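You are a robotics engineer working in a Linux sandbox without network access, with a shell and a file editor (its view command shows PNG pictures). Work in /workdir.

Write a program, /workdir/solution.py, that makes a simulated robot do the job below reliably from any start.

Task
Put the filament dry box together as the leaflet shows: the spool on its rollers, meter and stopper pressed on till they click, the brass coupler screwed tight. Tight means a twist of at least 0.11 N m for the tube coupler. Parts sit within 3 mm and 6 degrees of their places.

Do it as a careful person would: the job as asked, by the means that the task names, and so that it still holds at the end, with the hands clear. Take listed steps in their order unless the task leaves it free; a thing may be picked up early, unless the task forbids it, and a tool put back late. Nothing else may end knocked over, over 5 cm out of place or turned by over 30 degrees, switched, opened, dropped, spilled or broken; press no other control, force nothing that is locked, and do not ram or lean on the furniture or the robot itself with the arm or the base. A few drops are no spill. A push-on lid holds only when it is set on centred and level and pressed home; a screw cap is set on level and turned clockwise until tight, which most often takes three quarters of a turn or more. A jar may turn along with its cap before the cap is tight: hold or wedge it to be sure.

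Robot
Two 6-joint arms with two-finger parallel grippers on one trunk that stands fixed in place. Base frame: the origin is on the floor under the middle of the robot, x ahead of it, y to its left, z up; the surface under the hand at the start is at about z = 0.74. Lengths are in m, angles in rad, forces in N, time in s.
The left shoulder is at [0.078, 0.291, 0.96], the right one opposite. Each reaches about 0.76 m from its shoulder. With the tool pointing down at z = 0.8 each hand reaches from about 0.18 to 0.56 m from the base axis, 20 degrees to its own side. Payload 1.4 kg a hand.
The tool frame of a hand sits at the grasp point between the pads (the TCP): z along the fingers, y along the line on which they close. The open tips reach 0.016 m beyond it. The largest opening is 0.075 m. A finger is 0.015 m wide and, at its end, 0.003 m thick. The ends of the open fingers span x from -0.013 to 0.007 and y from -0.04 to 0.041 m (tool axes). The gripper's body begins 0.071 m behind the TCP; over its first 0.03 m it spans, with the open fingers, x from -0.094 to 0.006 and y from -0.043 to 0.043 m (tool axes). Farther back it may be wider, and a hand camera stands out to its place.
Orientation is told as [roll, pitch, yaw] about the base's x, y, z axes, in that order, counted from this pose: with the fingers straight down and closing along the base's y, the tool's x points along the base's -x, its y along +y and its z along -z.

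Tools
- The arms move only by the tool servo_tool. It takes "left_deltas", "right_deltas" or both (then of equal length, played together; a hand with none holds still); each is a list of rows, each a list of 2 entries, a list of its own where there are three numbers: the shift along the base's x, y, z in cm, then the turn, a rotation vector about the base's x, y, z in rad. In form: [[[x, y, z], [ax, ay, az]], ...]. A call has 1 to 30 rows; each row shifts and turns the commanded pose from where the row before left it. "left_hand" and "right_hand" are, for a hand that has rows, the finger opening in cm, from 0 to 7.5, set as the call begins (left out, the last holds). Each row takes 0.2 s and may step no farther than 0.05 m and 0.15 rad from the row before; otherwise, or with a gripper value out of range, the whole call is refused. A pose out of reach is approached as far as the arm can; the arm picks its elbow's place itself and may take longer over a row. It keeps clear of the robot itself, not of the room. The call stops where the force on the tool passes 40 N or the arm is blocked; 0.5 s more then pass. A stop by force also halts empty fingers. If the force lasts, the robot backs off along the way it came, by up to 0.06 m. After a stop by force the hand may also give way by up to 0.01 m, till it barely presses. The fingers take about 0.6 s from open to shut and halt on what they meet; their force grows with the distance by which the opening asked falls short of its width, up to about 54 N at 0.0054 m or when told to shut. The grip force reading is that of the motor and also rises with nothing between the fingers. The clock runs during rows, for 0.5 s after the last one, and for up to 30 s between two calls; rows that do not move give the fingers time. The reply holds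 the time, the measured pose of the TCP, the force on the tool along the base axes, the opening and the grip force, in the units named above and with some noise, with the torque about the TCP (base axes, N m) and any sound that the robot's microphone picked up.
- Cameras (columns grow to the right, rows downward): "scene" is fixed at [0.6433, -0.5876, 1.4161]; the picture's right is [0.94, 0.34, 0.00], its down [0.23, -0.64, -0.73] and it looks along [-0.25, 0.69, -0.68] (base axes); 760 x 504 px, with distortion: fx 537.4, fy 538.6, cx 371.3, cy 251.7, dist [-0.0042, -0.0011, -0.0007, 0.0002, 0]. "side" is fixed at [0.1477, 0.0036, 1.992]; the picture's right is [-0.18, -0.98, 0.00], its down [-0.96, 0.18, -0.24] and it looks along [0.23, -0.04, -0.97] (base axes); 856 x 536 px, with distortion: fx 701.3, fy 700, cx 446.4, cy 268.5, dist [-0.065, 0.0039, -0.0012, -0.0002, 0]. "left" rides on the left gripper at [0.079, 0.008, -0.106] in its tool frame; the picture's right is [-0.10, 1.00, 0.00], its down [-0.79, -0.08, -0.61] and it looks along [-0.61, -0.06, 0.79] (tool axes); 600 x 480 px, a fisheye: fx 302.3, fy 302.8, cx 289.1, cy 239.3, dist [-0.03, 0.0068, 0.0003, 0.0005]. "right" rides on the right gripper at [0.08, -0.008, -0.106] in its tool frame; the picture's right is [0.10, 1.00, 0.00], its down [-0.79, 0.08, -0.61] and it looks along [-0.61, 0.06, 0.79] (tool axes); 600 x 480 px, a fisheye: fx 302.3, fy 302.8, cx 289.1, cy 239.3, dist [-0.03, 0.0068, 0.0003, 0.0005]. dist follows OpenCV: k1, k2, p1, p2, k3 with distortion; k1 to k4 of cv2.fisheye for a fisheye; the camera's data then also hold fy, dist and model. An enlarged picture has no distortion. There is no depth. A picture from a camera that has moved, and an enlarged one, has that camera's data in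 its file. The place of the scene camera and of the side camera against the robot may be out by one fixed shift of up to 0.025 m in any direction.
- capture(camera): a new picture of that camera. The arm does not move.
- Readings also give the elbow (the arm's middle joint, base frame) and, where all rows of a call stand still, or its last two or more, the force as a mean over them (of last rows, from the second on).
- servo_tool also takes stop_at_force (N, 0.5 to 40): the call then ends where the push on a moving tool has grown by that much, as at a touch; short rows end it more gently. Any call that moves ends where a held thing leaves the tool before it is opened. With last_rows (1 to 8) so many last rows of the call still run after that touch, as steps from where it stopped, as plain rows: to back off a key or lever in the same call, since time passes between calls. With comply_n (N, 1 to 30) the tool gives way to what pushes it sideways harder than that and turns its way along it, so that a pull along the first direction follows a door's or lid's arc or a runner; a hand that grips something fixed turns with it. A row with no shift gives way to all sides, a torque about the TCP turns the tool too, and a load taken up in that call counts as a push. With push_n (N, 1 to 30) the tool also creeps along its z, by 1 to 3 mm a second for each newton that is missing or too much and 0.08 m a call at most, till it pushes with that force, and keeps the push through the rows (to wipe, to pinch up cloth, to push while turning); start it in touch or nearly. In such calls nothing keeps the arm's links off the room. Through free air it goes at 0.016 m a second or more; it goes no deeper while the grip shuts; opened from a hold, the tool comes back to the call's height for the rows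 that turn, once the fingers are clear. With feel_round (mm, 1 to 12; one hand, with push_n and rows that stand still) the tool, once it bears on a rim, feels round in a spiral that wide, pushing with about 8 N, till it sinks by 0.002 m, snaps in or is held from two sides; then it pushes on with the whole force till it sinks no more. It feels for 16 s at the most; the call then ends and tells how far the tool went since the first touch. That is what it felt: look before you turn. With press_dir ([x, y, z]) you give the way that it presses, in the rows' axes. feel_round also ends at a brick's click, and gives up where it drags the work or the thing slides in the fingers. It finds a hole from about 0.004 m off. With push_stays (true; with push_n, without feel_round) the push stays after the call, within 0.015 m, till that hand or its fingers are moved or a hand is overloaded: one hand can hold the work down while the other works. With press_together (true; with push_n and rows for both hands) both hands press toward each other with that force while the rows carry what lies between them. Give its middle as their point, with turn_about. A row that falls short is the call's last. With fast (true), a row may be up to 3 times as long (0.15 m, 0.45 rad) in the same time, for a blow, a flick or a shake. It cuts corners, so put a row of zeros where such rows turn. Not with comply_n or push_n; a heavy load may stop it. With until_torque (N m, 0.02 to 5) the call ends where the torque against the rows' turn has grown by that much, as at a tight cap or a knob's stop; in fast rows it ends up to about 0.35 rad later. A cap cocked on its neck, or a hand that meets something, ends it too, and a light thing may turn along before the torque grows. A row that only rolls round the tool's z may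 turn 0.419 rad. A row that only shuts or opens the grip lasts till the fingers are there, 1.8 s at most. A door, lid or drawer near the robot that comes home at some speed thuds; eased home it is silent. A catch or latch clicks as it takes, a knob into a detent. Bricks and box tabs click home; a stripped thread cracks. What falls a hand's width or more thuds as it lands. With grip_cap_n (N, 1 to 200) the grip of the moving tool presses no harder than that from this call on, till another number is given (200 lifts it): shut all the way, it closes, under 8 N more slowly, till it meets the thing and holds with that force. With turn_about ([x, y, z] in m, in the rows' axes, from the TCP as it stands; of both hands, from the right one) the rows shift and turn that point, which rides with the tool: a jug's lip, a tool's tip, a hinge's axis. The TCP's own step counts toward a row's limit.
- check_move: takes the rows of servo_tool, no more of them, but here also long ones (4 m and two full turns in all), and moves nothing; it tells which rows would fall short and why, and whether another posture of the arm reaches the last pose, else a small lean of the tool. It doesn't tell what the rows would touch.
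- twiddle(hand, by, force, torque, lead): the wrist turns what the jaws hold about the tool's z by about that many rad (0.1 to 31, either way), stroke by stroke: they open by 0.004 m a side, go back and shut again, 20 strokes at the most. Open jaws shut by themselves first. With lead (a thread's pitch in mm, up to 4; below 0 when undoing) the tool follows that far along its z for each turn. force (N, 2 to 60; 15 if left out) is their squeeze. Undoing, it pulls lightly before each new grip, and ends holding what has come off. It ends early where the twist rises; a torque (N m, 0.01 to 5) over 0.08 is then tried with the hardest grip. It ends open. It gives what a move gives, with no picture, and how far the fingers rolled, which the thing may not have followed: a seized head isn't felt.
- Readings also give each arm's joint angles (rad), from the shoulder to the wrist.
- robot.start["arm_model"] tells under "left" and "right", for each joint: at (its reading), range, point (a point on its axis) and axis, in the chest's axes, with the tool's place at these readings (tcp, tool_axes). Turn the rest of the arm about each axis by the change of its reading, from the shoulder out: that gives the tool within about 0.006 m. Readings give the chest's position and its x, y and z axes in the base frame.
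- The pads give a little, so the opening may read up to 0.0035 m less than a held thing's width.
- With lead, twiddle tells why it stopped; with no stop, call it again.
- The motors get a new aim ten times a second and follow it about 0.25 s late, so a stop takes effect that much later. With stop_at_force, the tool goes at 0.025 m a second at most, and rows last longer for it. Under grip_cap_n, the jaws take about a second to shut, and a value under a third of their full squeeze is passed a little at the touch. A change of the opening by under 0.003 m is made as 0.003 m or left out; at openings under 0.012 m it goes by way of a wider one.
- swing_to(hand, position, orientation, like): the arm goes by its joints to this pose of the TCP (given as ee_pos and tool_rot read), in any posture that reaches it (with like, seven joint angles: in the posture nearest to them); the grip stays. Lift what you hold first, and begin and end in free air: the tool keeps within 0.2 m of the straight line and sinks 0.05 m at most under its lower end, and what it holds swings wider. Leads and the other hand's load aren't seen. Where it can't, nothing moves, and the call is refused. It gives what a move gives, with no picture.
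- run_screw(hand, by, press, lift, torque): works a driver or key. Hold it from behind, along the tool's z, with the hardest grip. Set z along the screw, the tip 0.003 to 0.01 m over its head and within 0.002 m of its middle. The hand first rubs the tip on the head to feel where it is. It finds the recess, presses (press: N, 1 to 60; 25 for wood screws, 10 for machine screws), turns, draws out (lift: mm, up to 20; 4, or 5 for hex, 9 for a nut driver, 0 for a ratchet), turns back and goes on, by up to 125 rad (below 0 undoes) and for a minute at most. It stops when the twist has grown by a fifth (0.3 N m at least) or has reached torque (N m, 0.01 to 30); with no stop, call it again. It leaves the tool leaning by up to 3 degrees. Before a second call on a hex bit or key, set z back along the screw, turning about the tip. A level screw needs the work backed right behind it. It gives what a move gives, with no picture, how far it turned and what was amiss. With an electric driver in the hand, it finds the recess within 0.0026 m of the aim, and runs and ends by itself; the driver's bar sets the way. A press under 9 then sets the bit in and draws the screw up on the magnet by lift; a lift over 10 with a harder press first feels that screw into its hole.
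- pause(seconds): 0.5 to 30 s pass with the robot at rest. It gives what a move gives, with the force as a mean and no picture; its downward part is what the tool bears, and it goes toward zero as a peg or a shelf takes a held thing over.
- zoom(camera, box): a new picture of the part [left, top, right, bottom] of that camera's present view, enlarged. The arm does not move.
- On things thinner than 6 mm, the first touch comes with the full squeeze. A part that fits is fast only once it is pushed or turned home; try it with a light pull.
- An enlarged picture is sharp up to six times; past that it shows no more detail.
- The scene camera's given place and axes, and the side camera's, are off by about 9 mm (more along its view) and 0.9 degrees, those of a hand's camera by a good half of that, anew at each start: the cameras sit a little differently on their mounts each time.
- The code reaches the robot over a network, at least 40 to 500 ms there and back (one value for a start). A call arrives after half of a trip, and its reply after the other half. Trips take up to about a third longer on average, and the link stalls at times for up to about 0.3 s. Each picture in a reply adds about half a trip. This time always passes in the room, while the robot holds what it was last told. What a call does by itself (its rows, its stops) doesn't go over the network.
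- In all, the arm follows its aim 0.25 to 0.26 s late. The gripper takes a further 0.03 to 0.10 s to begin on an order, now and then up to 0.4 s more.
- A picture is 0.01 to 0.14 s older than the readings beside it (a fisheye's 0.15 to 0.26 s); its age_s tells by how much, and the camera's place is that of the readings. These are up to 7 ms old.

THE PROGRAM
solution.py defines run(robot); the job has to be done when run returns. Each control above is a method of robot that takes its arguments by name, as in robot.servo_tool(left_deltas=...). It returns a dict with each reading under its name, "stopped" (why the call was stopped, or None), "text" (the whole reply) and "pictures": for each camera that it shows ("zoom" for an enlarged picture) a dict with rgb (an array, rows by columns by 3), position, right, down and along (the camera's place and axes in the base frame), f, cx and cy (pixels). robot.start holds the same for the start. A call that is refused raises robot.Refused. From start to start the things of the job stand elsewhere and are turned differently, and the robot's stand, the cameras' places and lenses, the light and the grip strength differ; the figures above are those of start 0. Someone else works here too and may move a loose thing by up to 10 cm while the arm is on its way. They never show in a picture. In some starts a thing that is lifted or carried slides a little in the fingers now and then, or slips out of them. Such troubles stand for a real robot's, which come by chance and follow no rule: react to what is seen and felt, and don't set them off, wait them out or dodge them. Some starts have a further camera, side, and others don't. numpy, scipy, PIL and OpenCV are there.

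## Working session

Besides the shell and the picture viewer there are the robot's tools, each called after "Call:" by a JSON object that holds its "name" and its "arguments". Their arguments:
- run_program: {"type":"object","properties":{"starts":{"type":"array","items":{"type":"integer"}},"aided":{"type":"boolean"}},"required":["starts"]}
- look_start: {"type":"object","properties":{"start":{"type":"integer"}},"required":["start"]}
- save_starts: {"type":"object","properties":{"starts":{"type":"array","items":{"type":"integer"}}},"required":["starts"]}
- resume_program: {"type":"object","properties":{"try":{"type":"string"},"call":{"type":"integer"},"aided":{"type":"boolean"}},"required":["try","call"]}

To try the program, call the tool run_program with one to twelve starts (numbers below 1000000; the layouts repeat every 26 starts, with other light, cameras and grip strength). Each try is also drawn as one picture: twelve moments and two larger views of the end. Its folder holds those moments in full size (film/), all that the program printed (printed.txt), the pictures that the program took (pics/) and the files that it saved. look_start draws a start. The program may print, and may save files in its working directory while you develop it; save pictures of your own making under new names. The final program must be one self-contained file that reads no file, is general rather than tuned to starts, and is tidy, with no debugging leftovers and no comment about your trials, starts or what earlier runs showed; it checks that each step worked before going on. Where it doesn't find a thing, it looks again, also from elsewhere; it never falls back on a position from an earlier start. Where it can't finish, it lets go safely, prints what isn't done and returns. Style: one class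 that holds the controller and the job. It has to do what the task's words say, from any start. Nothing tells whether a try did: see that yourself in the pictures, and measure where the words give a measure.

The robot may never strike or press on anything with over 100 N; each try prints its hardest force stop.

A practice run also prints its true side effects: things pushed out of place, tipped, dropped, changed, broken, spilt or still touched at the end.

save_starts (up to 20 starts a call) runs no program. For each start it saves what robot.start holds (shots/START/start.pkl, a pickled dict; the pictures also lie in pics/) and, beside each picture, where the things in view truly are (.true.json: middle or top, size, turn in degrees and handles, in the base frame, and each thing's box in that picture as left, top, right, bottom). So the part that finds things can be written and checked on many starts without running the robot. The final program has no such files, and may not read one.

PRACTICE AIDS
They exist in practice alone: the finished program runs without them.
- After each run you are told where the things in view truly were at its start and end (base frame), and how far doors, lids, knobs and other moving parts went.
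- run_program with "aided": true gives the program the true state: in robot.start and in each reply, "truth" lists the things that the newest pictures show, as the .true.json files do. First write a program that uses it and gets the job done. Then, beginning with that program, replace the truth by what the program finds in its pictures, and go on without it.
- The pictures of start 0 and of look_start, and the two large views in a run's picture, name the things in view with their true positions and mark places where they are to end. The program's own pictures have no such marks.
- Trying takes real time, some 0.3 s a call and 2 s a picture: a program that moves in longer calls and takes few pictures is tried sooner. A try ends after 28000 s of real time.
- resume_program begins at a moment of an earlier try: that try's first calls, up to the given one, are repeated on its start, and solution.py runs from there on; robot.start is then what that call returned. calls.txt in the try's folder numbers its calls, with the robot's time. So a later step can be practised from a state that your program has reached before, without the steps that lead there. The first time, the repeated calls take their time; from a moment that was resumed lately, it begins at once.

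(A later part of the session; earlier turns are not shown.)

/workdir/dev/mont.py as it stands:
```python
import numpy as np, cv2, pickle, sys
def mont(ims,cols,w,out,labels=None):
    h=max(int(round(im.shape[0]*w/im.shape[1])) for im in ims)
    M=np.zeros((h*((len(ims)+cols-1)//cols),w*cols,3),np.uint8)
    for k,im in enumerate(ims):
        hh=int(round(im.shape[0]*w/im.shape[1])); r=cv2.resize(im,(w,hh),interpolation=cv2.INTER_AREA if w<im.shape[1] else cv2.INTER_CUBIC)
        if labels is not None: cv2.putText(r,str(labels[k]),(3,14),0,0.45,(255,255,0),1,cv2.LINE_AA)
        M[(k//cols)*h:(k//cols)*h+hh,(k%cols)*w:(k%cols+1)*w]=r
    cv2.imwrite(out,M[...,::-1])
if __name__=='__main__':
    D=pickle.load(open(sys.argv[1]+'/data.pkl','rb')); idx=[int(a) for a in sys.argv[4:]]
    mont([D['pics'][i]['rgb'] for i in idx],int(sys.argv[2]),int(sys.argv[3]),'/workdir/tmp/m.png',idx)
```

```bash
cd /workdir && cat src/h_survey.py
```

```text
    def others(self, *things):
        """The shapes and poses of all things but some."""
        return [(other.kind.shape, other.pose) for other in self.things.values() if all(other is not thing for thing in things)]

    def move(self, thing, motion):
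        """Note that a thing has moved, and so the parts that sit on it."""
        for each in self.things.values():
            if each is thing or rides_on(each, thing):
                each.pose = nudged(np.eye(4), between(np.eye(4), motion @ each.pose))

    def shift_to(self, thing, frame):
        """Note a new pose of a thing. A seated hood takes the base along."""
        if thing.name == "hood" and thing.carrier:
            self.move(thing.carrier, footprint(frame) @ inverse(footprint(thing.pose)))
        self.move(thing, frame @ inverse(thing.pose))

    def close_up(self, arm, thing, margin=0.012):
        model = thing.kind.shape
        return self.look_at(arm, carry(thing.pose, model.centre), 0.42 * length(model.high - model.low) + margin)

    def best_fit(self, thing, view, start, likely, possible, steps, reach, enough):
        """Fit a thing's shape to a view. While its support is not enough, it is also tried from some steps away,
        and such a fit is taken if it explains clearly more of the picture.

        likely and possible are the errors of the pose to start from, each as six columns of small motions.
        """
        attempt = functools.partial(fit, thing.kind.shape, views=[view], count=int(400 + 5000 * thing.kind.size), others=self.others(thing))
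        best = attempt(start, spread=likely @ likely.T, reaches=[each for each in (6, 4, 3, 2, 1, 0.7, 0.5) if each <= reach])
        to_beat = 1.15 * best.explained + 0.006
        for step in steps:
            if best.support < enough and best.seen > GLIMPSE:
                other = attempt(nudged(start, step), spread=possible @ possible.T, reaches=(reach + 4, 4, 2, 1, 0.7, 0.5))
                merit = other.explained / (1 + 1.5 * length(between(start, other.pose)[3:]))
                if merit > to_beat and other.seen > GLIMPSE:
                    best, to_beat = other, merit
        return best

    def refit(self, thing, view, spread=(0.003, 0.04), least=SURE):
        """Refine a thing's pose from one view; returns False if the view shows that it is not there."""
        start, likely, possible = thing.pose, np.repeat(spread, 3), np.repeat((0.005, min(0.1, 0.006 / thing.kind.size)), 3)
        if is_level(thing):
            start = standing(top_of(thing), heading(start)) @ shift(-Z * thing.kind.shape.high[2])
            likely[3:5] = possible[3:5] = OFF_LEVEL
        steps = np.c_[1.6 * ring(8), self.random.normal(size=(8, 4)) * [0.4, 1, 1, 1]] * possible
        if thing.name == "hood" and thing.carrier is None:      # its long edges fit wherever it lies along them
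            steps = np.r_[np.outer([-0.03, -0.015, 0.015, 0.03], np.r_[start[:3, 0], 0, 0, 0]), steps]
        found = self.best_fit(thing, view, start, np.diag(likely), np.diag(possible), steps, 6, CLEAR)
        if found.support >= least:
            self.shift_to(thing, found.pose)
        return found.support >= least or found.seen <= GLIMPSE

    def track(self, carrier, view):
        """Refit a thing that should have stayed in its place and may be largely hidden."""
        return self.refit(carrier, view, (0.002, 0.01), 0.7 * SURE)

    # ------------------------------------------------------------ finding things

    def viewpoints(self, arm, points, distances, count=2500):
        """Random free postures in which the hand's camera looks down at one of the points, with the camera's poses."""
        draw = self.random.uniform
        targets = points[self.random.integers(len(points), size=count)]
        bearing = np.arctan2(targets[:, 1] - arm.foot[1, 3], targets[:, 0] - arm.foot[0, 3])
        tools = (spins(Z, bearing) @ spins(Y, draw(-0.8, 0.3, count)) @ spins(X, draw(-0.4, 0.4, count))
                 @ spins(Z, draw(-1.9, 1.9, count)) @ spin(Y * np.pi))
        rays = sight_lines(arm.lens, draw((0.3, 0.15), (0.7, 0.4), (count, 2)) * arm.size) * draw(*distances, (count, 1))
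        tools[:, :3, 3] = targets - (tools[:, :3, :3] @ carry(arm.mount, rays)[..., None])[..., 0]
        joints = joints_for(arm, tools)
        good = (joint_room(joints) > 0.07) & (joints[:, 2] > 0.85) & (tools[:, 2, 3] > 0.83)
        good[good] = arm_clearance(arm, joints[good], self.balls_of(arm, OPEN), self.obstacles()) > PADDING
        return joints[good], tools[good] @ arm.mount

    def sight_quality(self, arm, cameras, points):
        """For each camera pose, how well it shows each point: 0 if hidden, 1 from straight above at 0.3 m."""
        pixels = np.clip(project(arm.lens, carry_each(np.linalg.inv(cameras), points)), 0, arm.size - 1).astype(int)
        solids = [solid for solid in self.obstacles() if all(solid is not space for space in self.unseen)]
        offsets = cameras[:, None, :3, 3] - points
        steep = unit(offsets)[..., 2]
        return (arm.sight[pixels[..., 1], pixels[..., 0]] * in_sight(cameras[:, None, :3, 3], points, solids)
                * (steep > 0.6) * steep * 0.3 / length(offsets))

    def vantage(self, arm, spots, wanted, distances, bonus=None):
        """Go where the hand's camera best shows the wanted spots; returns how much each is wanted after that."""
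        joints, cameras = self.viewpoints(arm, spots[wanted > 0.3 * np.median(wanted)], distances)
        quality = self.sight_quality(arm, cameras, spots)
        gain = quality @ wanted
        gain = gain / max(gain.max(initial=0), 1e-9) - 0.1 * np.abs(joints - arm.joints).max(1)
        for best in np.argsort(-gain - (bonus(joints, cameras) if bonus else 0))[:5]:
            with contextlib.suppress(NoWay):
                self.travel(arm, joints[best], OPEN)
                return wanted * (1 - 0.6 * np.minimum(quality[best], 1))
        raise NoWay(f"no place for the {arm.name} hand to look from")

    def survey(self):
        """Look over the table with both hands, learn the arms' errors from the base, and find the things.

        Parts that are not found for sure are noted as lost.
        """
        spots, wanted = spots_in(np.array([[0.19, -0.55], [0.7, 0.41]]), 0.05), 1.0
        for arm in self.arms[::-1]:
            self.choose(arm)
            arm.sight = cv2.erode(open_sight(self.picture(arm)), np.ones((25, 25)), borderValue=0)
            own_side, own_fingers, support = np.where(spots[:, 1] * arm.side > -0.17, 1, 0.05), [], 0
            for step in range(12):
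                known = [s.joints for s in self.sightings if s.arm is arm]
                if len(known) >= 6 and step >= 7:
                    break
                bonus = functools.partial(self.new_look_at_base, arm, known) if len(known) < 6 else None
                wanted = self.vantage(arm, spots, wanted * own_side, (0.33, 0.47), bonus) / own_side
                if step < 2 or step < 5 and support < CLEAR:
                    own_fingers.append(self.look_at(arm, true_tool(arm)[:3, 3], 0.05))
                    support = self.sight_fingers(arm, own_fingers)
                self.views.append(self.picture(arm))
                self.sight_base(self.views[-1])
                self.views[-1].blurs.clear()
            self.park(arm)
            self.views = [self.posed(view) for view in self.views]
            sure = self.identify("hood")
        doubtful = ["hood"] * (not sure) + [name for name in SEARCH_ORDER if not self.identify(name) and name in PARTS]
        if "base" not in self.things or "board" not in self.things:
            raise Trouble("the base and its board were not found")
        self.board, self.unseen, self.views = self.things.pop("board"), [], []
        self.lost = [self.things.setdefault(name, new_thing(name, shift(-Z) @ self.board.pose)) for name in doubtful]

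    def new_look_at_base(self, arm, known, joints, cameras):
        """What it is worth to see the base from postures unlike the known ones."""
        base = self.things.get("base")
        outline = carry(base.pose if base else standing([0.46, -0.04, BOARD]), block((-0.1, 0.1), (-0.05, 0.05), (0.031,)))
        novelty = np.min([length((joints - q) * [2, 1, 1, 1, 2, 0.6]) for q in known] + [np.full(len(joints), 1.5)], 0)
        return self.sight_quality(arm, cameras, outline).all(1) * (0.3 + 0.5 * novelty)

    def identify(self, name):
        """Take the best candidate in the survey's views for a thing; returns whether it is a good one."""
        kind = KINDS[name.split()[0]]
        self.things.pop(name, None)
        found = candidates(kind, self.views, WORK_AREA, [TABLE + 0.003 * (kind.size < LARGE)], self.things.values())
        if found:
            self.things[name] = new_thing(name, found[0].pose)
            self.orient(self.things[name], self.views)
        return bool(found) and found[0].score > 0.7 * LIKELY

    def orient(self, thing, views):
        """Tell how a part lies that looks much the same in several ways."""
        if thing.name not in ("hood", *FASTENED) or thing.carrier and thing.name != "hood":
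            return
        views, before = best_views(views, carry(thing.pose, thing.kind.core), self.others(thing), 5), thing.pose
        attempt = functools.partial(fit, thing.kind.shape, views=views, spread=np.repeat([0.002, 0.002 / thing.kind.size], 3),
                                    reaches=(5, 3, 2, 1), count=int(150 + 4000 * thing.kind.size), others=self.others(thing))
        if thing.name in FASTENED:
            rests = [standing(thing.pose[:3, 3], yaw * DEG) @ tilt for tilt, yaws in thing.kind.rests for yaw in yaws]
            best = max(map(attempt, rests), key=lambda found: found.explained)
            if best.explained > 1.1 * attempt(thing.pose).explained + 0.004:
                thing.pose = best.pose @ spin(X * np.pi * (thing.name in PRESSED and best.pose[:3, 2] @ before[:3, 2] < -0.7))
        if thing.name in PRESSED:
            thing.pose = thing.pose @ spin(X * np.pi * is_upside_down(thing, views))
        if thing.name == "meter":
            face_up = thing.pose[2, 2] > 0.7
            thing.kind = KINDS["meter"] if face_up else UPSET_METER
            thing.pose = thing.pose @ spin(Z * np.pi * (face_up and reads_upside_down(thing.pose, views)))
        elif thing.name == "hood" and not any(other.carrier is thing for other in self.things.values()):
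            if attempt(thing.pose @ spin(Z * np.pi)).explained > 1.06 * attempt(thing.pose).explained:
                thing.pose = thing.pose @ spin(Z * np.pi)
        alike = thing.pose @ thing.kind.turns
        thing.pose = alike[length(turn_of(alike @ inverse(before))).argmin()]

    def examine(self, arm, thing):
        """Have a close look at a loose part; returns whether it lies the way that it was thought to."""
        view, before = self.close_up(arm, thing, 0.02), thing.pose
        if not self.refit(thing, view, (0.004, 0.08)):
            raise self.missing(thing)
        self.orient(thing, [view])
        return length(between(before, thing.pose)[3:]) < 30 * DEG

    def study(self, thing):
        """Look along a small part that lies on its side, to tell its ends apart."""
        def end_on(_, cameras):
            shown = self.sight_quality(arm, cameras, spots).all(1)
            return 3 * shown * np.abs(unit(cameras[:, :3, 3] - thing.pose[:3, 3]) @ thing.pose[:3, 2])

        spots = thing.pose[:3, 3] + block((-0.02, 0.02), (-0.02, 0.02), (0.014,))
        for arm in self.nearest_first(thing.pose):
            with contextlib.suppress(NoWay):
                self.choose(arm)
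                self.vantage(arm, spots, np.ones(len(spots)), (0.16, 0.28), end_on)
                return self.examine(arm, thing)

    def find(self, thing):
        """Look for a thing that isn't where it was. A base is known by what is on it."""
        hood, spool = self.things["hood"], self.things["spool"]
        if thing.name != "base":
            self.search_for(thing, KINDS["fallen hood"] if thing is hood and hood.carrier is None else thing.kind)
        elif length(hood.pose[:2, 3] - thing.pose[:2, 3]) < 0.04:
            beneath = inverse(footprint(hood.pose)) @ footprint(thing.pose)
            self.search_for(hood, hood.kind)
            self.move(thing, footprint(hood.pose) @ beneath @ inverse(footprint(thing.pose)))
        else:
            self.search_for(thing, KINDS["loaded base"] if spool.carrier else thing.kind)

    def search_for(self, thing, kind):
        """Look for a thing of some appearance: round its last place first, then all over the table.

        It may have pushed loose parts aside, so those that the views don't show in their places are looked for as well.
        """
        place, views = thing.pose[:3, 3], []
        for radius, count in ((0.14, 4), (0.24, 4), (1, 10)):
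            area = np.clip([place[:2] - radius, place[:2] + radius], *WORK_AREA)
            spots = spots_in(area, min(radius / 4, 0.05))
            wanted = 1 / (0.5 + length(spots[:, :2] - place[:2]) / radius)
            self.unseen = [upright_box(*area.T / MM, (700, (BOARD + min(kind.size, 0.175)) / MM))]
            for arm in self.nearest_first(thing.pose)[:1 if radius < 0.2 else 2]:
                self.choose(arm)
                for _ in range(count if radius < 0.2 else count // 2):
                    wanted = self.vantage(arm, spots, wanted, (0.22, 0.33) if radius < 0.2 else (0.3, 0.45))
                    views.append(self.picture(arm))
            strays = [other for other in self.things.values() if other is not thing and other.name in PARTS and other.name != "hood"
                      and other.carrier is None and is_gone(other, views, self.others(other, thing))]
            if self.spot(thing, kind, views, area, strays):
                for k, stray in enumerate(strays):
                    self.spot(stray, stray.kind, views, area, strays[k:])
                self.unseen = []
                return
        raise Trouble(f"the {thing.name} was not found")

    def spot(self, thing, kind, views, area, strays):
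        """Take a thing's pose from views that show it in an area, on the table or on other things; returns whether they do."""
        known = [other for other in self.things.values()
                 if all(other is not each for each in (thing, *strays)) and not rides_on(other, thing)]
        tops = [carry(other.pose, other.kind.shape.corners)[:, 2].max() for other in known if other.kind.name != "leaflet"
                and length(other.pose[:2, 3] - np.clip(other.pose[:2, 3], *area)) < other.kind.size / 2]
        for top in (0, max(tops, default=0))[:1 if thing.name == "base" else 2]:
            found = candidates(kind, views, area, np.arange(TABLE + 0.003, max(top + 0.005, BOARD), 2.5 * kind.voxel), known)
            found = list(filter(is_likely, found))
            if found:
                keeps_way = thing.name == "base" or thing.name == "hood" and thing.carrier is not None
                turned_round = keeps_way and found[0].pose[:3, 0] @ thing.pose[:3, 0] < 0
                self.shift_to(thing, found[0].pose @ spin(Z * np.pi * turned_round))
                self.orient(thing, views)
                return True
        return False

    def sight_base(self, view):
        """Use a view of the base, where it shows well, to refine the calibration."""
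        base, arm = self.things.get("base"), view.arm
        guesses = [base.pose] if base else []
        if not any(s.arm is arm for s in self.sightings):
            guesses += [g.pose for g in distinct(search(KINDS["base"], [view], WORK_AREA, [BOARD]), 0.04, 0.3)[:3]]
        fits = [fit(SHAPES["base"], guess, [view], [0.03] * 3 + [0.1] * 3, (25, 15, 8, 4, 2, 1, 1)) for guess in guesses]
        found = max(fits, key=lambda f: f.support, default=None)
        if found is None or found.support < 0.42 or found.seen < 0.2:
            return found
        if base is None:
            base = self.things["base"] = new_thing("base", found.pose)
        if found.pose[:3, 0] @ base.pose[:3, 0] < 0:
            found.pose = found.pose @ spin(Z * np.pi)
        self.sightings.append(Record(arm=arm, joints=view.joints, from_camera=inverse(view.pose) @ found.pose))
        errors, base.pose = calibrate(self.arms, self.sightings, base.pose)
        for each, values in zip(self.arms, errors):
            each.errors = values
        return found
```

```bash
cd /workdir && cat src/i_hands.py
```

```text
    # ------------------------------------------------------------ choosing a grasp

    def effort(self, arm, tools, openings, solids, rise, margin=0.06):
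        """Cost of each tool pose for coming in along the fingers and for lifting from there; inf where it can't be.

        Postures like those in which something has gone wrong cost more.
        """
        stops = [tools, tools @ shift(-Z * 0.02), tools @ shift(-Z * STANDOFF), shift(Z * rise / 2) @ tools, shift(Z * rise) @ tools]
        joints = joints_for(arm, np.array(stops))
        rooms, gap = joint_room(joints), np.full(len(tools), -1.0)
        for opening in np.unique(openings):
            chosen = (rooms.min(0) > margin) & (openings == opening) & (tools[:, 2, 2] < 0.1)
            if chosen.any():
                gaps = arm_clearance(arm, joints[:, chosen].reshape(-1, 6), hand_balls(opening), solids)
                gap[chosen] = gaps.reshape(len(stops), -1).min(0)
        cost = np.full(len(tools), np.inf)
        good = gap > (margin - 0.06) / 15
        eyes, spots = (stops[2][good] @ arm.mount)[:, :3, 3], tools[good, :3, 3]
        blind = 0.8 * ~in_sight(eyes, spots + Z * 0.015, solids) + 3 * ~in_sight(eyes, spots - Z * 0.02, BODY)
        tilt = np.arccos(np.clip(-tools[good, 2, 2], -1, 1))
        cost[good] = (tilt ** 2 + 10 * np.maximum(tilt - 0.88, 0) + 2 * tools[good, 2, 1] ** 2 + blind
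                      + 4 * np.maximum(0.25 - rooms[0, good], 0) + 5 * np.maximum(0.16 - rooms.min(0)[good], 0)
                      + 120 * np.maximum(0.006 - gap[good], 0) + np.maximum(1.2 - joints[0, good, 2], 0)
                      + sum(np.exp(-length((joints[0, good] - mishap) / 0.4) ** 2) for mishap in arm.mishaps))
        return cost

    def best_turns(self, arm, thing, frames, grips, stage, solids, margin=0.06):
        """For each grip, the least cost of having a part so in one of some frames, and the pose that has it.

        stage is "take", "seat" or "screw". Screwing costs less where the hand can turn on for long.
        """
        poses = np.concatenate([frame @ thing.kind.turns for frame in frames])
        tools = poses[None] @ grips.tools[:, None]
        openings = np.minimum(grips.widths + SPARE / (2 if stage == "seat" else 1), OPEN)
        rise = {"seat": thing.kind.looks[0], "screw": 0.005}.get(stage, max(LIFT, self.depth_in_seat(thing, frames[0])))
        costs = self.effort(arm, tools.reshape(-1, 4, 4), np.repeat(openings, len(poses)), solids, rise, margin)
        costs = costs.reshape(tools.shape[:2])
        if stage == "screw":
            steps = np.cumprod([np.isfinite(np.roll(costs, k, 1)) for k in range(1, STROKE + 1)], 0).sum(0)
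            costs = np.where(steps > 1, costs + STROKE / np.maximum(steps, 1), np.inf)
        return costs.min(1), poses[costs.argmin(1)]

    def depth_in_seat(self, thing, frame):
        """How far a part in some pose has to go up to be clear of its seat."""
        offsets = [(frame - seat)[:3, 3] for seat in self.free_seats(thing)[1]]
        return max([0] + [thing.kind.looks[0] - offset[2] for offset in offsets if length(offset[:2]) < 0.04 and offset[2] > -0.03])

    def access(self, thing, frames, stage):
        """For each arm and each grip of a part, the cost of having it so in one of some frames, and the best pose."""
        both = [self.best_turns(arm, thing, frames, thing.kind.grips, stage, self.obstacles(thing)) for arm in self.arms]
        return Record(costs=np.array([costs for costs, _ in both]) + thing.kind.grips.costs / 2, poses=[poses for _, poses in both])

    def grounded(self, thing, frame=None):
        """A thing's pose, or another one for it, raised if it would reach into what it lies on."""
        frame = thing.pose if frame is None else frame
        corners = carry(frame, thing.kind.shape.corners)
        return shift(Z * np.clip(np.max(np.where(self.on_board(corners), BOARD, TABLE) - corners[:, 2]), 0, 0.008)) @ frame

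    def on_board(self, points, border=0.002):
        return (np.abs(carry(inverse(self.board.pose), points)[..., :2]) < self.board.kind.solids[0].half[:2] - border).all(-1)

    def joined(self, thing, taking, setting, carrier):
        """The cheapest way to take a part and to set it down with one grip."""
        costs = taking.costs + setting.costs
        arm, k = np.unravel_index(costs.argmin(), costs.shape)
        return Record(thing=thing, arm=self.arms[arm], cost=costs[arm, k], width=thing.kind.grips.widths[k], carrier=carrier,
                      grip=inverse(self.grounded(thing)) @ taking.poses[arm][k] @ thing.kind.grips.tools[k],
                      seat=inverse(carrier.pose) @ setting.poses[arm][k])

    def places_aside(self, thing, *avoided, targets=HANDY):
        """Poses in which a part can stand on bare places of the board, near some targets but away from some things.

        Where any place will do, it may also stay the way that it lies, and its ends may hang over the board's edge.
        """
        spots = carry(self.board.pose, block(np.arange(-0.27, 0.28, 0.015), np.arange(-0.135, 0.14, 0.015), (0.006,)))
        solids = self.obstacles(thing)[len(FURNITURE) + len(self.unseen) + 1:] + BODY
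        apart = np.min([length(spots - other.pose[:3, 3]) for other in (self.things["base"], *avoided)], 0)
        places, rests, face = [], thing.kind.stands, np.abs(thing.pose[2, :3]).argmax()
        if targets is ALL_OVER and abs(thing.pose[2, face]) > np.cos(25 * DEG):
            down = swing(thing.pose[:3, face] * np.sign(thing.pose[2, face]), Z) if face < 2 else np.eye(3)
            rests = rests + yawed(45, 360, pose(down @ thing.pose[:3, :3]))
        for rest in rests:
            middle = carry(rest, thing.kind.shape.centre)
            rest = shift(-np.r_[middle[:2], carry(rest, thing.kind.shape.corners)[:, 2].min()]) @ rest
            centres, radii = carry(rest, thing.kind.balls[:, :3]), thing.kind.balls[:, 3]
            outline, low = spots[:, None] + centres * [1, 1, 0] + Z * 0.008, centres[:, 2] - radii < 0.01
            low &= length(centres[:, :2]) < (0.04 if targets is ALL_OVER else 1)
            room = np.min([(distance_to(solid, outline) - radii).min(1) for solid in solids], 0)
            usable = (room > 0.015) & self.on_board(outline[:, low], radii[low, None] + 0.004).all(1)
            for target in targets:
                merit = np.minimum(room, 0.06) + 0.5 * np.minimum(apart, 0.17) - 0.1 * len(targets) * length(spots[:, :2] - target)
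                place = shift(spots[np.where(usable, merit, -9).argmax()]) @ rest
                if usable.any() and not any(np.allclose(place, other, atol=0.04) for other in places):
                    places.append(place)
        return places

    def handy_seats(self, thing):
        """The free seats of a part; the hood's only the way round in which the coupler will be easy enough to turn."""
        seats, coupler, costs = self.free_seats(thing)[1], self.things["coupler"], []
        if thing.name != "hood":
            return seats
        for seat in seats:
            with self.supposing({"hood": seat}):
                costs.append(self.access(coupler, self.free_seats(coupler)[1], "screw").costs.min())
        return [seat for seat, cost in zip(seats, costs) if cost <= max(min(costs) + 0.2, HARD_TO_TURN)]

    def own_move(self, thing, targets):
        """The cheapest way to start a part toward its seat: straight there, or to a place where it can be grasped anew."""
        carrier, seats = self.free_seats(thing)[0], self.handy_seats(thing)
        if thing.kind is UPSET_METER:      # it has to lie face up first
            carrier, seats = self.board, [place for place in self.places_aside(thing, targets=targets) if place[2, 2] > 0.7]
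        taking, seating = self.access(thing, [self.grounded(thing)], "take"), self.access(thing, seats, "seat")
        plans = [self.joined(thing, taking, seating, carrier)]
        if plans[0].cost > 1.5 * DETOUR and np.isfinite(taking.costs.min() + seating.costs.min()):
            stages = [self.access(thing, [place], "take") for place in self.places_aside(thing, targets=targets)
                      if length(between(place, thing.pose) * np.repeat([1, 0.1], 3)) > 0.03]
            onward = [(stage.costs + seating.costs).min() + DETOUR for stage in stages]
            for stage, cost in zip(stages, onward):
                plans.append(self.joined(thing, taking, stage, self.board))
                plans[-1].cost += min(cost, *((stage.costs + other.costs).min() + DETOUR + rest for other, rest in zip(stages, onward)))
        return cheapest(plans)

    @contextlib.contextmanager
    def supposing(self, poses):
        """Plan as if some things had other poses, given by their names."""
        real = {name: self.things[name].pose for name in poses}
        for name in poses:
            self.things[name].pose = poses[name]
        try:
            yield
        finally:
            for name in poses:
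                self.things[name].pose = real[name]

    def cost_if(self, thing, poses, targets=HANDY):
        with self.supposing(poses):
            return self.own_move(thing, targets).cost

    def making_way(self, other, thing, poses, targets=HANDY):
        """The move of a loose part to the place where it best lets a part be fitted, with some poses supposed by then."""
        taking = self.access(other, [self.grounded(other)], "take")
        places = self.places_aside(other, thing, other, targets=targets) if np.isfinite(taking.costs.min()) else []
        plans = sorted((self.joined(other, taking, self.access(other, [place], "take"), self.board) for place in places),
                       key=lambda plan: plan.cost)[:8]
        for plan in plans:
            if np.isfinite(plan.cost):
                plan.cost += self.cost_if(thing, {**poses, other.name: self.board.pose @ plan.seat}, targets)
        return cheapest(plans)

    def clearing(self, thing, targets):
        """A move that takes one of one or two loose parts out of the way of another."""
        ends = [frame[:2, 3] for frame in (thing.pose, *self.free_seats(thing)[1])]
        near = [other for other in self.things.values() if other is not thing and other.kind.name in SEATS and other.carrier is None
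                and length(ends - other.pose[:2, 3]).min() < 0.15 + other.kind.size / 2]
        for count in (1, 2):
            plans = []
            for group in itertools.combinations(near, count):
                gone = {other.name: shift(-Z) @ other.pose for other in group}
                if np.isfinite(self.cost_if(thing, gone, targets)):
                    plans += [self.making_way(other, thing, gone, targets) for other in group]
            if np.isfinite(cheapest(plans).cost):
                break
        return cheapest(plans)

    def fetching(self):
        """A move that takes a small part out from behind the base, if the finished box would be badly in its way."""
        finished = {name: self.free_seats(self.things[name])[1][0] for name in PARTS if name not in FASTENED}
        hood_seats = self.handy_seats(self.things["hood"])
        for thing in (self.things[name] for name in FASTENED):
            later = min(self.cost_if(thing, {**finished, "hood": seat}) for seat in hood_seats)
            if later > DETOUR:
                plan = self.making_way(thing, thing, finished)
                if plan.cost + DETOUR / 2 < later:
                    return plan
        return cheapest([])

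    def plan(self, thing):
        """The next move that brings a part nearer to being home."""
        if thing.carrier:
            gripping = self.access(thing, [thing.pose], "screw")
            ways = [lambda: self.joined(thing, gripping, gripping, thing.carrier)]
        else:
            ways = [self.fetching] * (thing.name not in FASTENED)
            ways += [functools.partial(way, thing, targets) for targets in (HANDY, ALL_OVER) for way in (self.own_move, self.clearing)]
        for way in ways:
            plan = way()
            if np.isfinite(plan.cost):
                return plan
        raise self.missing(thing, "can't be grasped as it seems to lie")

    # ------------------------------------------------------------ taking and setting down

    def grasp(self, plan):
        """Shut the fingers on a part as planned."""
        arm, thing = plan.arm, plan.thing
        self.choose(arm)
        self.travel(arm, joints_for(arm, self.grounded(thing) @ plan.grip @ shift(-Z * STANDOFF)), min(plan.width + SPARE, OPEN))
        if not self.examine(arm, thing):
            raise Trouble(f"the {thing.name} lies otherwise than it seemed")
        arm.engaged = True
        self.glide(arm, thing.pose @ plan.grip @ shift(-Z * 0.022))
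        self.settle(arm, thing.pose @ plan.grip @ shift(-Z * 0.022), within=(2 * MM, 4 * MM, 0.04), tries=3)
        self.glide(arm, thing.pose @ plan.grip, 0.006, fine=True)
        self.refit(thing, self.close_up(arm, thing), (0.0015, 0.03))
        self.settle(arm, thing.pose @ plan.grip, within=(1.8 * MM, 1.5 * MM, 0.05), tries=5)
        self.clasp(arm, thing, plan.width, plan.grip)

    def lift(self, arm):
        depth = self.depth_in_seat(arm.held, arm.held.pose)
        self.back_off(arm, Z * (depth if depth > 0.005 else LIFT))
        arm.engaged = False
        self.check_hold(arm)

    def clasp(self, arm, thing, width, grip):
        """Shut the fingers on a part: the pads centre it and turn it square to their faces."""
        self.grip(arm, 0, grip_cap_n=thing.kind.squeeze)
        if abs(arm.opening - width + MM) > 4 * MM:
            raise self.missing(thing, "was missed by the fingers")
        seen, planned = inverse(true_tool(arm)) @ thing.pose, inverse(grip)
        square = pose(swing(seen[:3, :3] @ planned[1, :3], Y)) @ shift(-PAD) @ seen
        arm.held, arm.width, arm.load, arm.origin = thing, arm.opening, thing.kind.weight, true_tool(arm)
        arm.grasp = shift(PAD + Y * (planned[1, 3] - square[1, 3])) @ square

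    def check_hold(self, arm):
        """See how the part sits in the fingers now: it can slide between the pads and swivel on them, a heavy one far."""
        thing = arm.held
        view = self.close_up(arm, thing)
        tool = true_tool(arm, view.joints)
        for swivel in (0, *FAR_SWIVELS * (thing.kind.weight > 1)):
            grasp, lever = shift(PAD) @ spin(Y * swivel) @ shift(-PAD) @ arm.grasp, np.eye(6)
            lever[:3, 3:] = np.cross(np.eye(3), grasp[:3, 3] - PAD).T
            motions = (np.kron(np.eye(2), tool[:3, :3]) @ lever)[:, [0, 2, 1, 3, 4, 5]]
            slides = np.r_[np.outer([0, 0.005, 0.01, 0.015], -motions[2, :2]), 0.004 * ring(6)]
            steps = np.c_[slides, [0] * 4 + [0.15, -0.15] * 3] @ motions[:, [0, 1, 4]].T
            found = self.best_fit(thing, view, tool @ grasp, motions * [0.0015, 0.0015, 0.0005, 0.01, 0.03, 0.015],
                                  motions * [0.003, 0.003, 0.0005, 0.015, 0.1, 0.02], steps, 3, PLAIN)
            if found.support >= (1.5 * SURE if swivel else SURE):
                arm.grasp, thing.pose = inverse(tool) @ found.pose, found.pose
                return

    def pose_for(self, arm, frames, stage):
        """Of some frames and their like, the one that the held part can best be brought to; aside it may be askew."""
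        for swivel in [0] * bool(frames) + [-ASKEW, ASKEW] * (bool(frames) and stage == "take"):
            tool = inverse(arm.grasp) @ shift(PAD) @ spin(Y * swivel) @ shift(-PAD)
            held = Record(tools=tool[None], widths=np.array([arm.width]))
            costs, poses = self.best_turns(arm, arm.held, frames, held, stage, self.obstacles(), 0.012)
            if np.isfinite(costs[0]):
                return self.grounded(arm.held, poses[0] @ tool @ arm.grasp)
        raise NoWay(f"the {arm.held.name} can't be set down from this grasp")

    @staticmethod
    def over(arm, frame, height):
        """The tool's pose that holds its part at a height over a frame."""
        return shift(Z * height) @ frame @ inverse(arm.grasp)

    def compare(self, arm, carrier, seat):
        """Look at the held part and at its seat."""
        self.check_hold(arm)
        view = self.look_at(arm, (carrier.pose @ seat)[:3, 3], 0.05 + arm.held.kind.size / 3)
        if not self.track(carrier, view) and not arm.engaged:
            raise self.missing(carrier)

    @staticmethod
    def foot_of(arm):
        """The middle of the held part's lowest level, in the tool frame."""
        thing = arm.held
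        middle = carry(thing.pose, thing.kind.shape.centre)
        return carry(inverse(true_tool(arm)), np.r_[middle[:2], carry(thing.pose, thing.kind.shape.corners)[:, 2].min()])

    def height_over(self, arm, frame):
        return arm.held.pose[2, 3] - frame[2, 3]

    def dip(self, arm, carrier, seat):
        """Line the held part up just over its seat's rim till the pictures show it so, and take it just under the rim.

        That last move is made by the shoulder alone, which keeps it on course.
        """
        rim = arm.held.kind.rim
        for tolerance in np.array([0.7, 0.9, 0.9, 1.1, 1.3, 1.5]) * MM:
            self.compare(arm, carrier, seat)
            foot = self.foot_of(arm)
            fall = tool_slopes(arm, arm.joints, carry(true_tool(arm), foot))[:3, 1]
            hover = shift(fall / fall[2] * HOVER) @ self.over(arm, carrier.pose @ seat, rim)
            if not self.settle(arm, hover, foot, (tolerance, 2.5 * MM, 0.04), 5, fall):
                break
        step = (rim - 0.003 - self.height_over(arm, carrier.pose @ seat)) / fall[2]
        self.drive(arm, arm.joints + np.outer([0.5, 1], np.eye(6)[1] * step), fine=True, free=False)

    def lower(self, arm, frame, beyond=0.004):
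        """Let the held part down toward a frame in short steps, till it is there or bears on something."""
        withheld = 0
        while withheld < np.clip(self.height_over(arm, frame), 0.003, 0.006):
            before = self.height_over(arm, frame)
            step = min(0.006, before + beyond)
            if step < 0.003:
                break
            with contextlib.suppress(NoWay):
                self.glide(arm, self.over(arm, frame, before - step), 0.0031, fine=True, free=False)
            withheld = max(0, withheld + 0.8 * step - before + self.height_over(arm, frame))

    def bear_down(self, arm):
        """Press straight down with the fingertips, harder and harder, till something snaps in."""
        start, lead = true_tool(arm), np.zeros(6)
        for force in PRESSING:
            if "snap" in self.heard:
                break
            sunk = (carry(true_tool(arm), TIPS) - carry(start, TIPS)) * Z
            joints = joints_for(arm, shift(sunk) @ start)
            lead = lead + 0.5 * (joints - arm.joints)
            goal = joints + lead + self.give(arm, joints, TIPS, -Z * force)
            with contextlib.suppress(Bump):
                self.send(arm, [*strides(arm.command, goal, 0.002 * force), goal, goal])

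    def release(self, arm, spare=SPARE / 2):
        """Let go without a jolt, and draw the hand back."""
        arm.load = 0.0
        self.relax(arm)
        arm.held = None
        self.grip(arm, arm.opening + spare)
        self.back_off(arm, -true_tool(arm)[:3, 2] * STANDOFF)
        arm.engaged = False

    def back_off(self, arm, step):
        """Shift the tool by as much of a step as the arm can."""
        for share in (1, 0.75, 0.5, 0.25):
            with contextlib.suppress(NoWay):
                return self.glide(arm, shift(step * share) @ true_tool(arm), 0.006)

    def put_aside(self, arm, place):
        """Stand the held part on a place."""
        thing = arm.held
        self.travel(arm, joints_for(arm, self.over(arm, place, max(LIFT, self.depth_in_seat(thing, place)))))
        self.check_hold(arm)
        self.glide(arm, self.over(arm, place, 0.008), 0.006)
        self.lower(arm, place, 0.01)
        self.release(arm, SPARE)
        self.examine(arm, thing)
```

```bash
cd /workdir && cat src/j_job.py
```

```text
    # ------------------------------------------------------------ the job

    def free_seats(self, thing):
        """The part's carrier, and the poses of those seats on it that no other part has taken."""
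        name, seats = SEATS[thing.kind.name]
        carrier = self.things[name]
        taken = [other.pose[:3, 3] for other in self.things.values() if other.kind is thing.kind and other.carrier and other is not thing]
        return carrier, [seat for seat in carrier.pose @ seats if all(length(seat[:3, 3] - place) > 0.02 for place in taken)]

    def misfit(self, thing):
        """How far a part is from the nearest of its free seats: aside, up or down, and turned."""
        poses = np.concatenate([seat @ thing.kind.turns for seat in self.free_seats(thing)[1]])
        centre = thing.kind.shape.centre
        offsets = carry_each(poses, centre[None])[:, 0] - carry(thing.pose, centre)
        angles = length(turn_of(poses @ inverse(thing.pose)))
        if len(thing.kind.turns) >= len(ROUND):
            angles = np.arccos(np.clip(poses[:, :3, 2] @ thing.pose[:3, 2], -1, 1))
        misfits = np.c_[length(offsets[:, :2]), np.abs(offsets[:, 2]), angles]
        return misfits[(misfits / thing.kind.leeway).max(1).argmin()]

    def is_seated(self, thing):
        """Whether a part seems to be in a seat; one that was so before is given more leeway."""
        return (self.misfit(thing) < thing.kind.leeway * (2 if thing.carrier else 1)).all()

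    def judge(self, arm, thing):
        """From a picture of a part and its carrier together: "seated", "amiss" or "unseen"."""
        carrier, view = self.free_seats(thing)[0], self.close_up(arm, thing, 0.045)
        self.track(carrier, view)
        if not self.refit(thing, view):
            return "unseen"
        if thing.name in ("hood", "meter"):
            self.orient(thing, [view])
        if not self.is_seated(thing):
            return "amiss"
        thing.carrier = carrier
        return "seated"

    def inspect(self, parts):
        """Judge some parts from above, from a second place those that don't seem seated, and note what is to be done.

        Where a bound part seems amiss, it is the carrier that is looked for anew.
        """
        carrier, verdicts = self.free_seats(parts[-1])[0], {}
        model = carrier.kind.shape
        outline = carry(carrier.pose, block(*np.c_[model.low, model.high][:2], (model.high[2],)))
        for arm in self.nearest_first(carrier.pose):
            tops = [[*thing.pose[:2, 3], carry(thing.pose, thing.kind.shape.corners)[:, 2].max() + 0.005] for thing in parts]
            with contextlib.suppress(NoWay):
                self.choose(arm)
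                self.vantage(arm, np.r_[tops, outline], np.ones(len(parts) + len(outline)), (0.2, 0.33))
                if self.track(carrier, self.close_up(arm, carrier)):
                    verdicts.update({thing.name: self.judge(arm, thing) for thing in parts})
            parts = [thing for thing in parts if verdicts.get(thing.name) != "seated"]
            if not parts:
                return
        for thing in parts:
            if verdicts.get(thing.name) == "unseen":
                self.lost.append(thing)
            elif not verdicts or is_bound(thing):
                self.lost.append(carrier)
            else:
                unseat(thing)

    def leave(self, arm, thing):
        """Take the hand off a part in its seat, and see how it lies."""
        self.release(arm)
        if self.judge(arm, thing) != "seated":
            self.inspect([thing])

    def insert(self, arm, carrier, seat):
        """Put the held part into its seat."""
        thing, kind = arm.held, arm.held.kind
        seat = inverse(carrier.pose) @ self.pose_for(arm, [carrier.pose @ seat], "seat")
        self.travel(arm, joints_for(arm, self.over(arm, carrier.pose @ seat, kind.looks[0])))
        for height in kind.looks[1:]:
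            self.compare(arm, carrier, seat)
            arm.engaged = True
            self.glide(arm, self.over(arm, carrier.pose @ seat, height), 0.007)
        aim = seat
        for misses in range(5):
            self.dip(arm, carrier, aim)
            self.lower(arm, carrier.pose @ aim)
            self.compare(arm, carrier, seat)
            if self.entered(thing):
                return
            if misses:
                aim = inverse(carrier.pose) @ shift(self.error_of_sight(arm, carrier.pose @ seat)) @ carrier.pose @ seat
            self.glide(arm, self.over(arm, carrier.pose @ aim, kind.looks[-1] + 0.003), 0.006)
        raise self.missing(carrier, f"doesn't take the {thing.name}")

    def error_of_sight(self, arm, seat):
        """How far along the line of sight a part is misjudged that rests on its seat's rim, by the height that it seems to have."""
        ray = unit(arm.held.pose[:3, 3] - (true_tool(arm) @ arm.mount)[:3, 3])
        return ray * np.clip((self.height_over(arm, seat) - arm.held.kind.rim) * ray[2] / (ray[2] ** 2 + 0.05), -3.5 * MM, 3.5 * MM)

    def entered(self, thing):
        """Whether a held part is so far in its seat that it can't miss it."""
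        return (self.misfit(thing) < np.maximum(thing.kind.leeway, [5 * MM, min(0.6 * thing.kind.rim, 6.5 * MM), 10 * DEG])).all()

    def best_poke(self, thing):
        """The arm and the pose of the shut hand, from a part's top, in which pressing on it bends the arm least."""
        tools, options = shift(top_of(thing)) @ POKES, []
        for arm in self.arms:
            costs = self.effort(arm, tools, np.zeros(len(tools)), self.obstacles(thing), 0.005)
            for k in np.flatnonzero(np.isfinite(costs)):
                joints = joints_for(arm, tools[k])
                aim = joints + self.give(arm, joints, TIPS, -Z * PRESSING[-1])
                cost = costs[k] + 40 * length(between(tools[k], true_tool(arm, aim))[:3]) + 20 * max(0, 0.05 - joint_room(aim))
                options.append(Record(arm=arm, poke=POKES[k], cost=cost))
        if not options:
            raise NoWay(f"no hand gets at the {thing.name} to press it")
        return cheapest(options)

    def press(self, thing):
        """Press a seated part home with the shut fingertips."""
        best = self.best_poke(thing)
        arm = best.arm
        self.choose(arm)
        self.travel(arm, joints_for(arm, shift(top_of(thing)) @ best.poke @ shift(-Z * STANDOFF)), 0)
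        if self.judge(arm, thing) != "seated":
            return self.inspect([thing])
        arm.engaged, touch = True, shift(top_of(thing)) @ best.poke
        self.glide(arm, shift(Z * 0.007) @ touch, 0.008)
        self.settle(arm, shift(Z * 0.006) @ touch, TIPS, (1.2 * MM, 2.5 * MM, 0.05), 4)
        self.glide(arm, shift(-Z * 0.002) @ touch, 0.003, fine=True, free=False)
        self.bear_down(arm)
        thing.fast = "snap" in self.heard
        arm.mishaps += [arm.joints] * (not thing.fast)
        self.leave(arm, thing)

    def stroke(self, arm):
        """The tool's poses, step by step, that turn the held coupler clockwise as far as there is room, also to draw back."""
        axis = shift(arm.held.pose[:3, 3])
        tools = axis @ spins(Z, -np.arange(0, 4, SCREW_STEP)) @ inverse(axis) @ true_tool(arm)
        path, drawn_back = joints_for(arm, np.array([tools, tools @ shift(-Z * 0.8 * STANDOFF)]))
        free = np.minimum(joint_room(path), joint_room(drawn_back))[1:] > 0.02
        free &= np.abs(np.diff(path, axis=0)).max(1) < 2.5 * SCREW_STEP
        free[free] = arm_clearance(arm, path[1:][free], hand_balls(arm.width + SPARE / 2), self.obstacles()) > -0.003
        return tools[1:1 + np.append(free, False).argmin()]

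    def screw(self, arm):
        """Turn the held coupler, bearing on it lightly, till it resists or the wrist is at its end; returns whether it is tight.

        It goes step by step where the twist is not known to be low, so that the box isn't turned along.
        An arm can bind in a long stroke, so the coupler counts as tight only if it resists a fresh grip at once.
        """
        thing, arm.load, twists = arm.held, -BEARING, []
        self.grip(arm, 0, grip_cap_n=HARD)
        tools, done, sunk = self.stroke(arm), 0, 0.0
        while done < len(tools):
            before, steps = true_tool(arm), 1 if done < 4 or max(twists[-2:]) > RISING else 5
            sunk = min(sunk, before[2, 3] - tools[0, 2, 3])
            path = joints_for(arm, shift(Z * sunk) @ tools[done:done + steps])
            if joint_room(path).min() < 0:
                break
            self.drive(arm, path, free=False)
            done += steps
            thing.turned -= between(before, true_tool(arm))[5] / (2 * np.pi)
            twists.append(arm.torque[2])
            if any(len(twists) >= running and min(twists[-running:]) > twist for twist, running in RESISTING):
                return done <= AT_ONCE
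        return False

    def advance(self, thing):
        """Make the next move toward a part's being home."""
        if thing.carrier and thing.name in PRESSED:
            return self.press(thing)
        if thing.name in FASTENED and abs(thing.pose[2, 2]) < 0.7:
            self.study(thing)
        plan, self.heard = self.plan(thing), ""
        arm = plan.arm
        self.grasp(plan)
        if plan.carrier is self.board:
            self.lift(arm)
            return self.put_aside(arm, self.pose_for(arm, [self.board.pose @ plan.seat], "take"))
        if thing.carrier is None:
            self.lift(arm)
            self.insert(arm, plan.carrier, plan.seat)
        if thing.name == "coupler":
            thing.carrier = plan.carrier
            thing.fast = self.screw(arm)
        self.leave(arm, thing)
        if thing.turned > MOST_TURNS and not thing.fast:
            unseat(thing)

    def free_hands(self):
        """Let go of a part that is in its seat; put any other aside, or else back where it was taken."""
        for arm in self.arms:
            thing = arm.held
            if thing is None:
                if arm.engaged:
                    self.release(arm)
            elif thing.carrier or self.entered(thing):
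                self.leave(arm, thing)
            else:
                if arm.engaged:
                    self.lift(arm)
                with contextlib.suppress(NoWay):
                    self.put_aside(arm, self.pose_for(arm, self.places_aside(thing), "take"))
                if arm.held is not None:
                    self.put_aside(arm, self.grounded(thing, arm.origin @ arm.grasp))

    def clear_up(self):
        """Get the hands free and find what is lost."""
        self.free_hands()
        for name in dict.fromkeys(thing.name for thing in self.lost):
            thing = self.things[name]
            self.find(thing)
            self.lost = [other for other in self.lost if other is not thing]
            if name in PARTS and (self.misfit(thing)[:2] < 0.015).all():
                self.inspect([thing])
            else:
                unseat(thing)

    @contextlib.contextmanager
    def trying(self):
        """Go on after a trouble or a reckoning that has no result, and remember the postures in which the hands had it."""
        try:
            yield
        except (Trouble, ValueError) as trouble:
            print(f"Trying again: {trouble}.")
            for arm in self.arms:
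                arm.mishaps += [arm.joints] * arm.engaged

    def install(self, thing):
        """Work on a part till it is home; a stroke that gets the coupler on doesn't count as an attempt."""
        attempts = 0
        while self.lost or not is_home(thing):
            if attempts == ATTEMPTS:
                raise Trouble(f"the {thing.name} could not be fitted")
            turned = thing.turned
            with self.trying():
                self.clear_up()
                if not self.lost and not is_home(thing):
                    self.advance(thing)
            attempts += thing.turned < turned + 0.04

    def assemble(self):
        """Find the kit and take the leaflet's steps in their order, checking the parts of each before they are covered."""
        for _ in range(3):
            with self.trying():
                self.free_hands()
                self.survey()
                break
        else:
            raise Trouble("the kit was not found")
        for names in STEPS:
            parts = [self.things[name] for name in names]
            for _ in range(4):
                for thing in parts:
                    self.install(thing)
                with self.trying():
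                    self.free_hands()
                    self.inspect(parts)
                    if not self.lost and all(map(is_home, parts)):
                        break
            else:
                raise Trouble("a part doesn't stay in its seat")

    def withdraw(self):
        """Leave nothing in the hands, and take them clear."""
        with contextlib.suppress(Trouble):
            self.free_hands()
        for arm in self.arms:
            with contextlib.suppress(Trouble):
                if arm.held is not None:
                    self.lower(arm, shift(Z * (TABLE - arm.held.pose[2, 3])) @ arm.held.pose)
                    self.release(arm)
            with contextlib.suppress(Trouble):
                self.park(arm)

    def run(self):
        try:
            self.assemble()
        except Trouble as trouble:
            print(f"Giving up: {trouble}.")
        self.withdraw()
        undone = [name for name in PARTS if name not in self.things or not is_home(self.things[name])]
        print("Not done: " + ", ".join(undone) + "." if undone else "The dry box is put together.")


def run(robot):
    DryBoxJob(robot).run()
```

```bash
cd /workdir && cat tmp/shirts.py; cat dev/harness.py | head -80; ls runs | tail -20; ls shots | head -40
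```

```text
import sys; sys.path.insert(0,'/workdir/dev')
from views import *
import json,io,contextlib
def truth(s):
    T={}
    for f in glob.glob(f'/workdir/shots/{s%26}/pics/*.true.json'):
        d=json.load(open(f)); d=d if isinstance(d,list) else d.get('things',d)
        for t in d: T.setdefault(t['name'],[]).append(t)
    return T
print({k:round(v.size,3) for k,v in KINDS.items()})
for folder in sys.argv[1:]:
    s=int(folder.split('start')[1]); sv=Dev.resume(Fake(),folder+'/state_survey.pkl'); n=Fake.n if False else sv.robot.n
    job,views=load_views(folder,0,n)
    t0=time.process_time()
    found=harness._cand(KINDS['shirts'],views,WORK_AREA,[TABLE],list(sv.things.values())+[sv.board]) if hasattr(harness,'_cand') else None
    import devjob
    found=devjob._cand(KINDS['shirts'],views,WORK_AREA,[TABLE],list(sv.things.values())+[sv.board])
    T=truth(s); c=np.mean([t['centre'] for t in T['folded blue t-shirt']],0); b=np.array(T['dry box kit board'][0]['centre'])
    print(folder[5:],len(views),f'{time.process_time()-t0:.0f}s',[(round(f.support,2),round(f.score,2),mm((f.pose[:3,3]-sv.board.pose[:3,3])-(c-b))[:2].round().tolist(),round(heading(f.pose)/DEG%180)) for f in found[:3]],flush=True)
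"""dev harness: loads src/*.py, records replies, replays them"""
import sys,os,glob,pickle,time,traceback,shutil
os.environ.setdefault('OPENBLAS_NUM_THREADS','1')
sys.path.insert(0,'/workdir/dev')
SRC=os.environ.get('SRC','/workdir/src')
SOURCE=''.join(open(f).read() for f in sorted(glob.glob(SRC+'/[a-y]*.py')))
def load(text,name):
    open(name,'w').write(text); exec(compile(text,name,'exec'),globals())
load(SOURCE,os.path.abspath('loaded.py') if '/runs/' in os.getcwd() else '/workdir/tmp/loaded.py')
cv2.setNumThreads(1)
np.set_printoptions(suppress=True,precision=1,linewidth=170)
NAMES={'roller base':'base','clear hood':'hood','sample spool':'spool','spool roller':'roller','desiccant cartridge':'cartridge','humidity meter':'meter','outlet stopper':'stopper','tube coupler':'coupler','dry box leaflet':'leaflet','shirt basket':'basket'}
class Tap:
    """wraps the robot; keeps replies (without pixels) and the newest truth"""
    def __init__(s,robot):
        s.r=robot; s.start=robot.start; s.Refused=robot.Refused; s.log=[]; s.truth={}; s.n=0; s.t=0; s.note(robot.start)
    def note(s,r):
        s.t=r.get('t',s.t); new={}
        for t in r.get('truth') or []:
            if t['name'] in NAMES: new.setdefault(NAMES[t['name']],[]).append(t)
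        for k,v in new.items():
            if k in('roller','cartridge') and len(v)<2:
                v=v+sorted(s.truth.get(k,[]),key=lambda t:-length(np.subtract(t['centre'],v[0]['centre'])))[:1]
            s.truth[k]=v
    def __getattr__(s,name):
        def f(**k):
            s.n+=1
            try: r=getattr(s.r,name)(**k)
            except s.Refused as e: s.log.append((name,k,str(e))); raise
            c=dict(r)
            if 'pictures' in c: c['pictures']={a:{x:y for x,y in p.items() if x!='rgb'} for a,p in c['pictures'].items()}
            s.log.append((name,k,c)); s.note(r); return r
        return f
    def save(s): pickle.dump(dict(start=dict(s.start),log=s.log),open('tape.pkl','wb'))
class Done(BaseException): pass
class Replay:
    class Refused(Exception): pass
    def __init__(s,folder,stop=10**9):
        d=pickle.load(open(folder+'/tape.pkl','rb')); s.start=d['start']; s.log=d['log']; s.i=0; s.folder=folder; s.stop=stop
        s.files=[f for f in sorted(glob.glob(folder+'/pics/*.png'),key=lambda f:int(os.path.basename(f).split('_')[0])) if not os.path.basename(f).startswith('000_')]
        s.files=s.files[-sum(len(r.get('pictures') or {}) for _,_,r in s.log if not isinstance(r,str)):]
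    def __getattr__(s,name):
        def f(**k):
            if s.i>=min(len(s.log),s.stop): raise Done('end of tape')
            n,kk,r=s.log[s.i]; s.i+=1
            if n!=name: raise Done(f'diverged at {s.i}: {name} vs {n}')
            if isinstance(r,str): raise s.Refused(r)
            r=dict(r)
            if r.get('pictures'): r['pictures']={a:{**p,'rgb':cv2.imread(s.files.pop(0))[...,::-1].copy()} for a,p in r['pictures'].items()}
            return r
        return f
def centre_of(thing,frame=None):
    frame=thing.pose if frame is None else frame
    return carry(frame,thing.kind.shape.centre)
def overlay(view,items,k=1,crop=False):
    im=np.clip(view.rgb.astype(np.float32)*170/np.exp(view.tone[1]),0,255).astype(np.uint8)
    im=cv2.resize(im,None,fx=k,fy=k,interpolation=cv2.INTER_CUBIC); allp=[]
    for n,(model,frame) in enumerate(items):
        pixel=length(carry(frame,model.centre)-view.pose[:3,3])/view.lens['f']
        e=visible_edges(model,frame,view,max(.3*MM,pixel*.5),int(np.clip(length(model.high-model.low)/pixel*k*1.2,60,900)),[it for j,it in enumerate(items) if j!=n])
        px=(project(view.lens,carry(inverse(view.pose)@frame,e.points))+.5)*k-.5; allp.append(px)
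        for x,y in px: cv2.circle(im,(int(x*16),int(y*16)),16,(255,0,255),-1,cv2.LINE_AA,4)
    if crop and sum(map(len,allp))>5:
        a=np.concatenate(allp); c=(a.min(0)+a.max(0))/2; h=int((a.max(0)-a.min(0)).max()*.6+12)
        im=cv2.getRectSubPix(im,(2*h,2*h),(float(int(c[0]))+.5,float(int(c[1]))+.5))
    return im
from mont import mont
045_start133
045_start134
045_start135
045_start136
045_start137
045_start138
045_start139
046_start133
047_start140
047_start141
047_start142
047_start143
047_start144
047_start145
047_start146
047_start147
047_start148
047_start149
047_start150
047_start151
0
1
10
11
12
13
14
15
16
17
18
19
2
20
21
22
23
24
25
3
4
5
6
7
8
9
```

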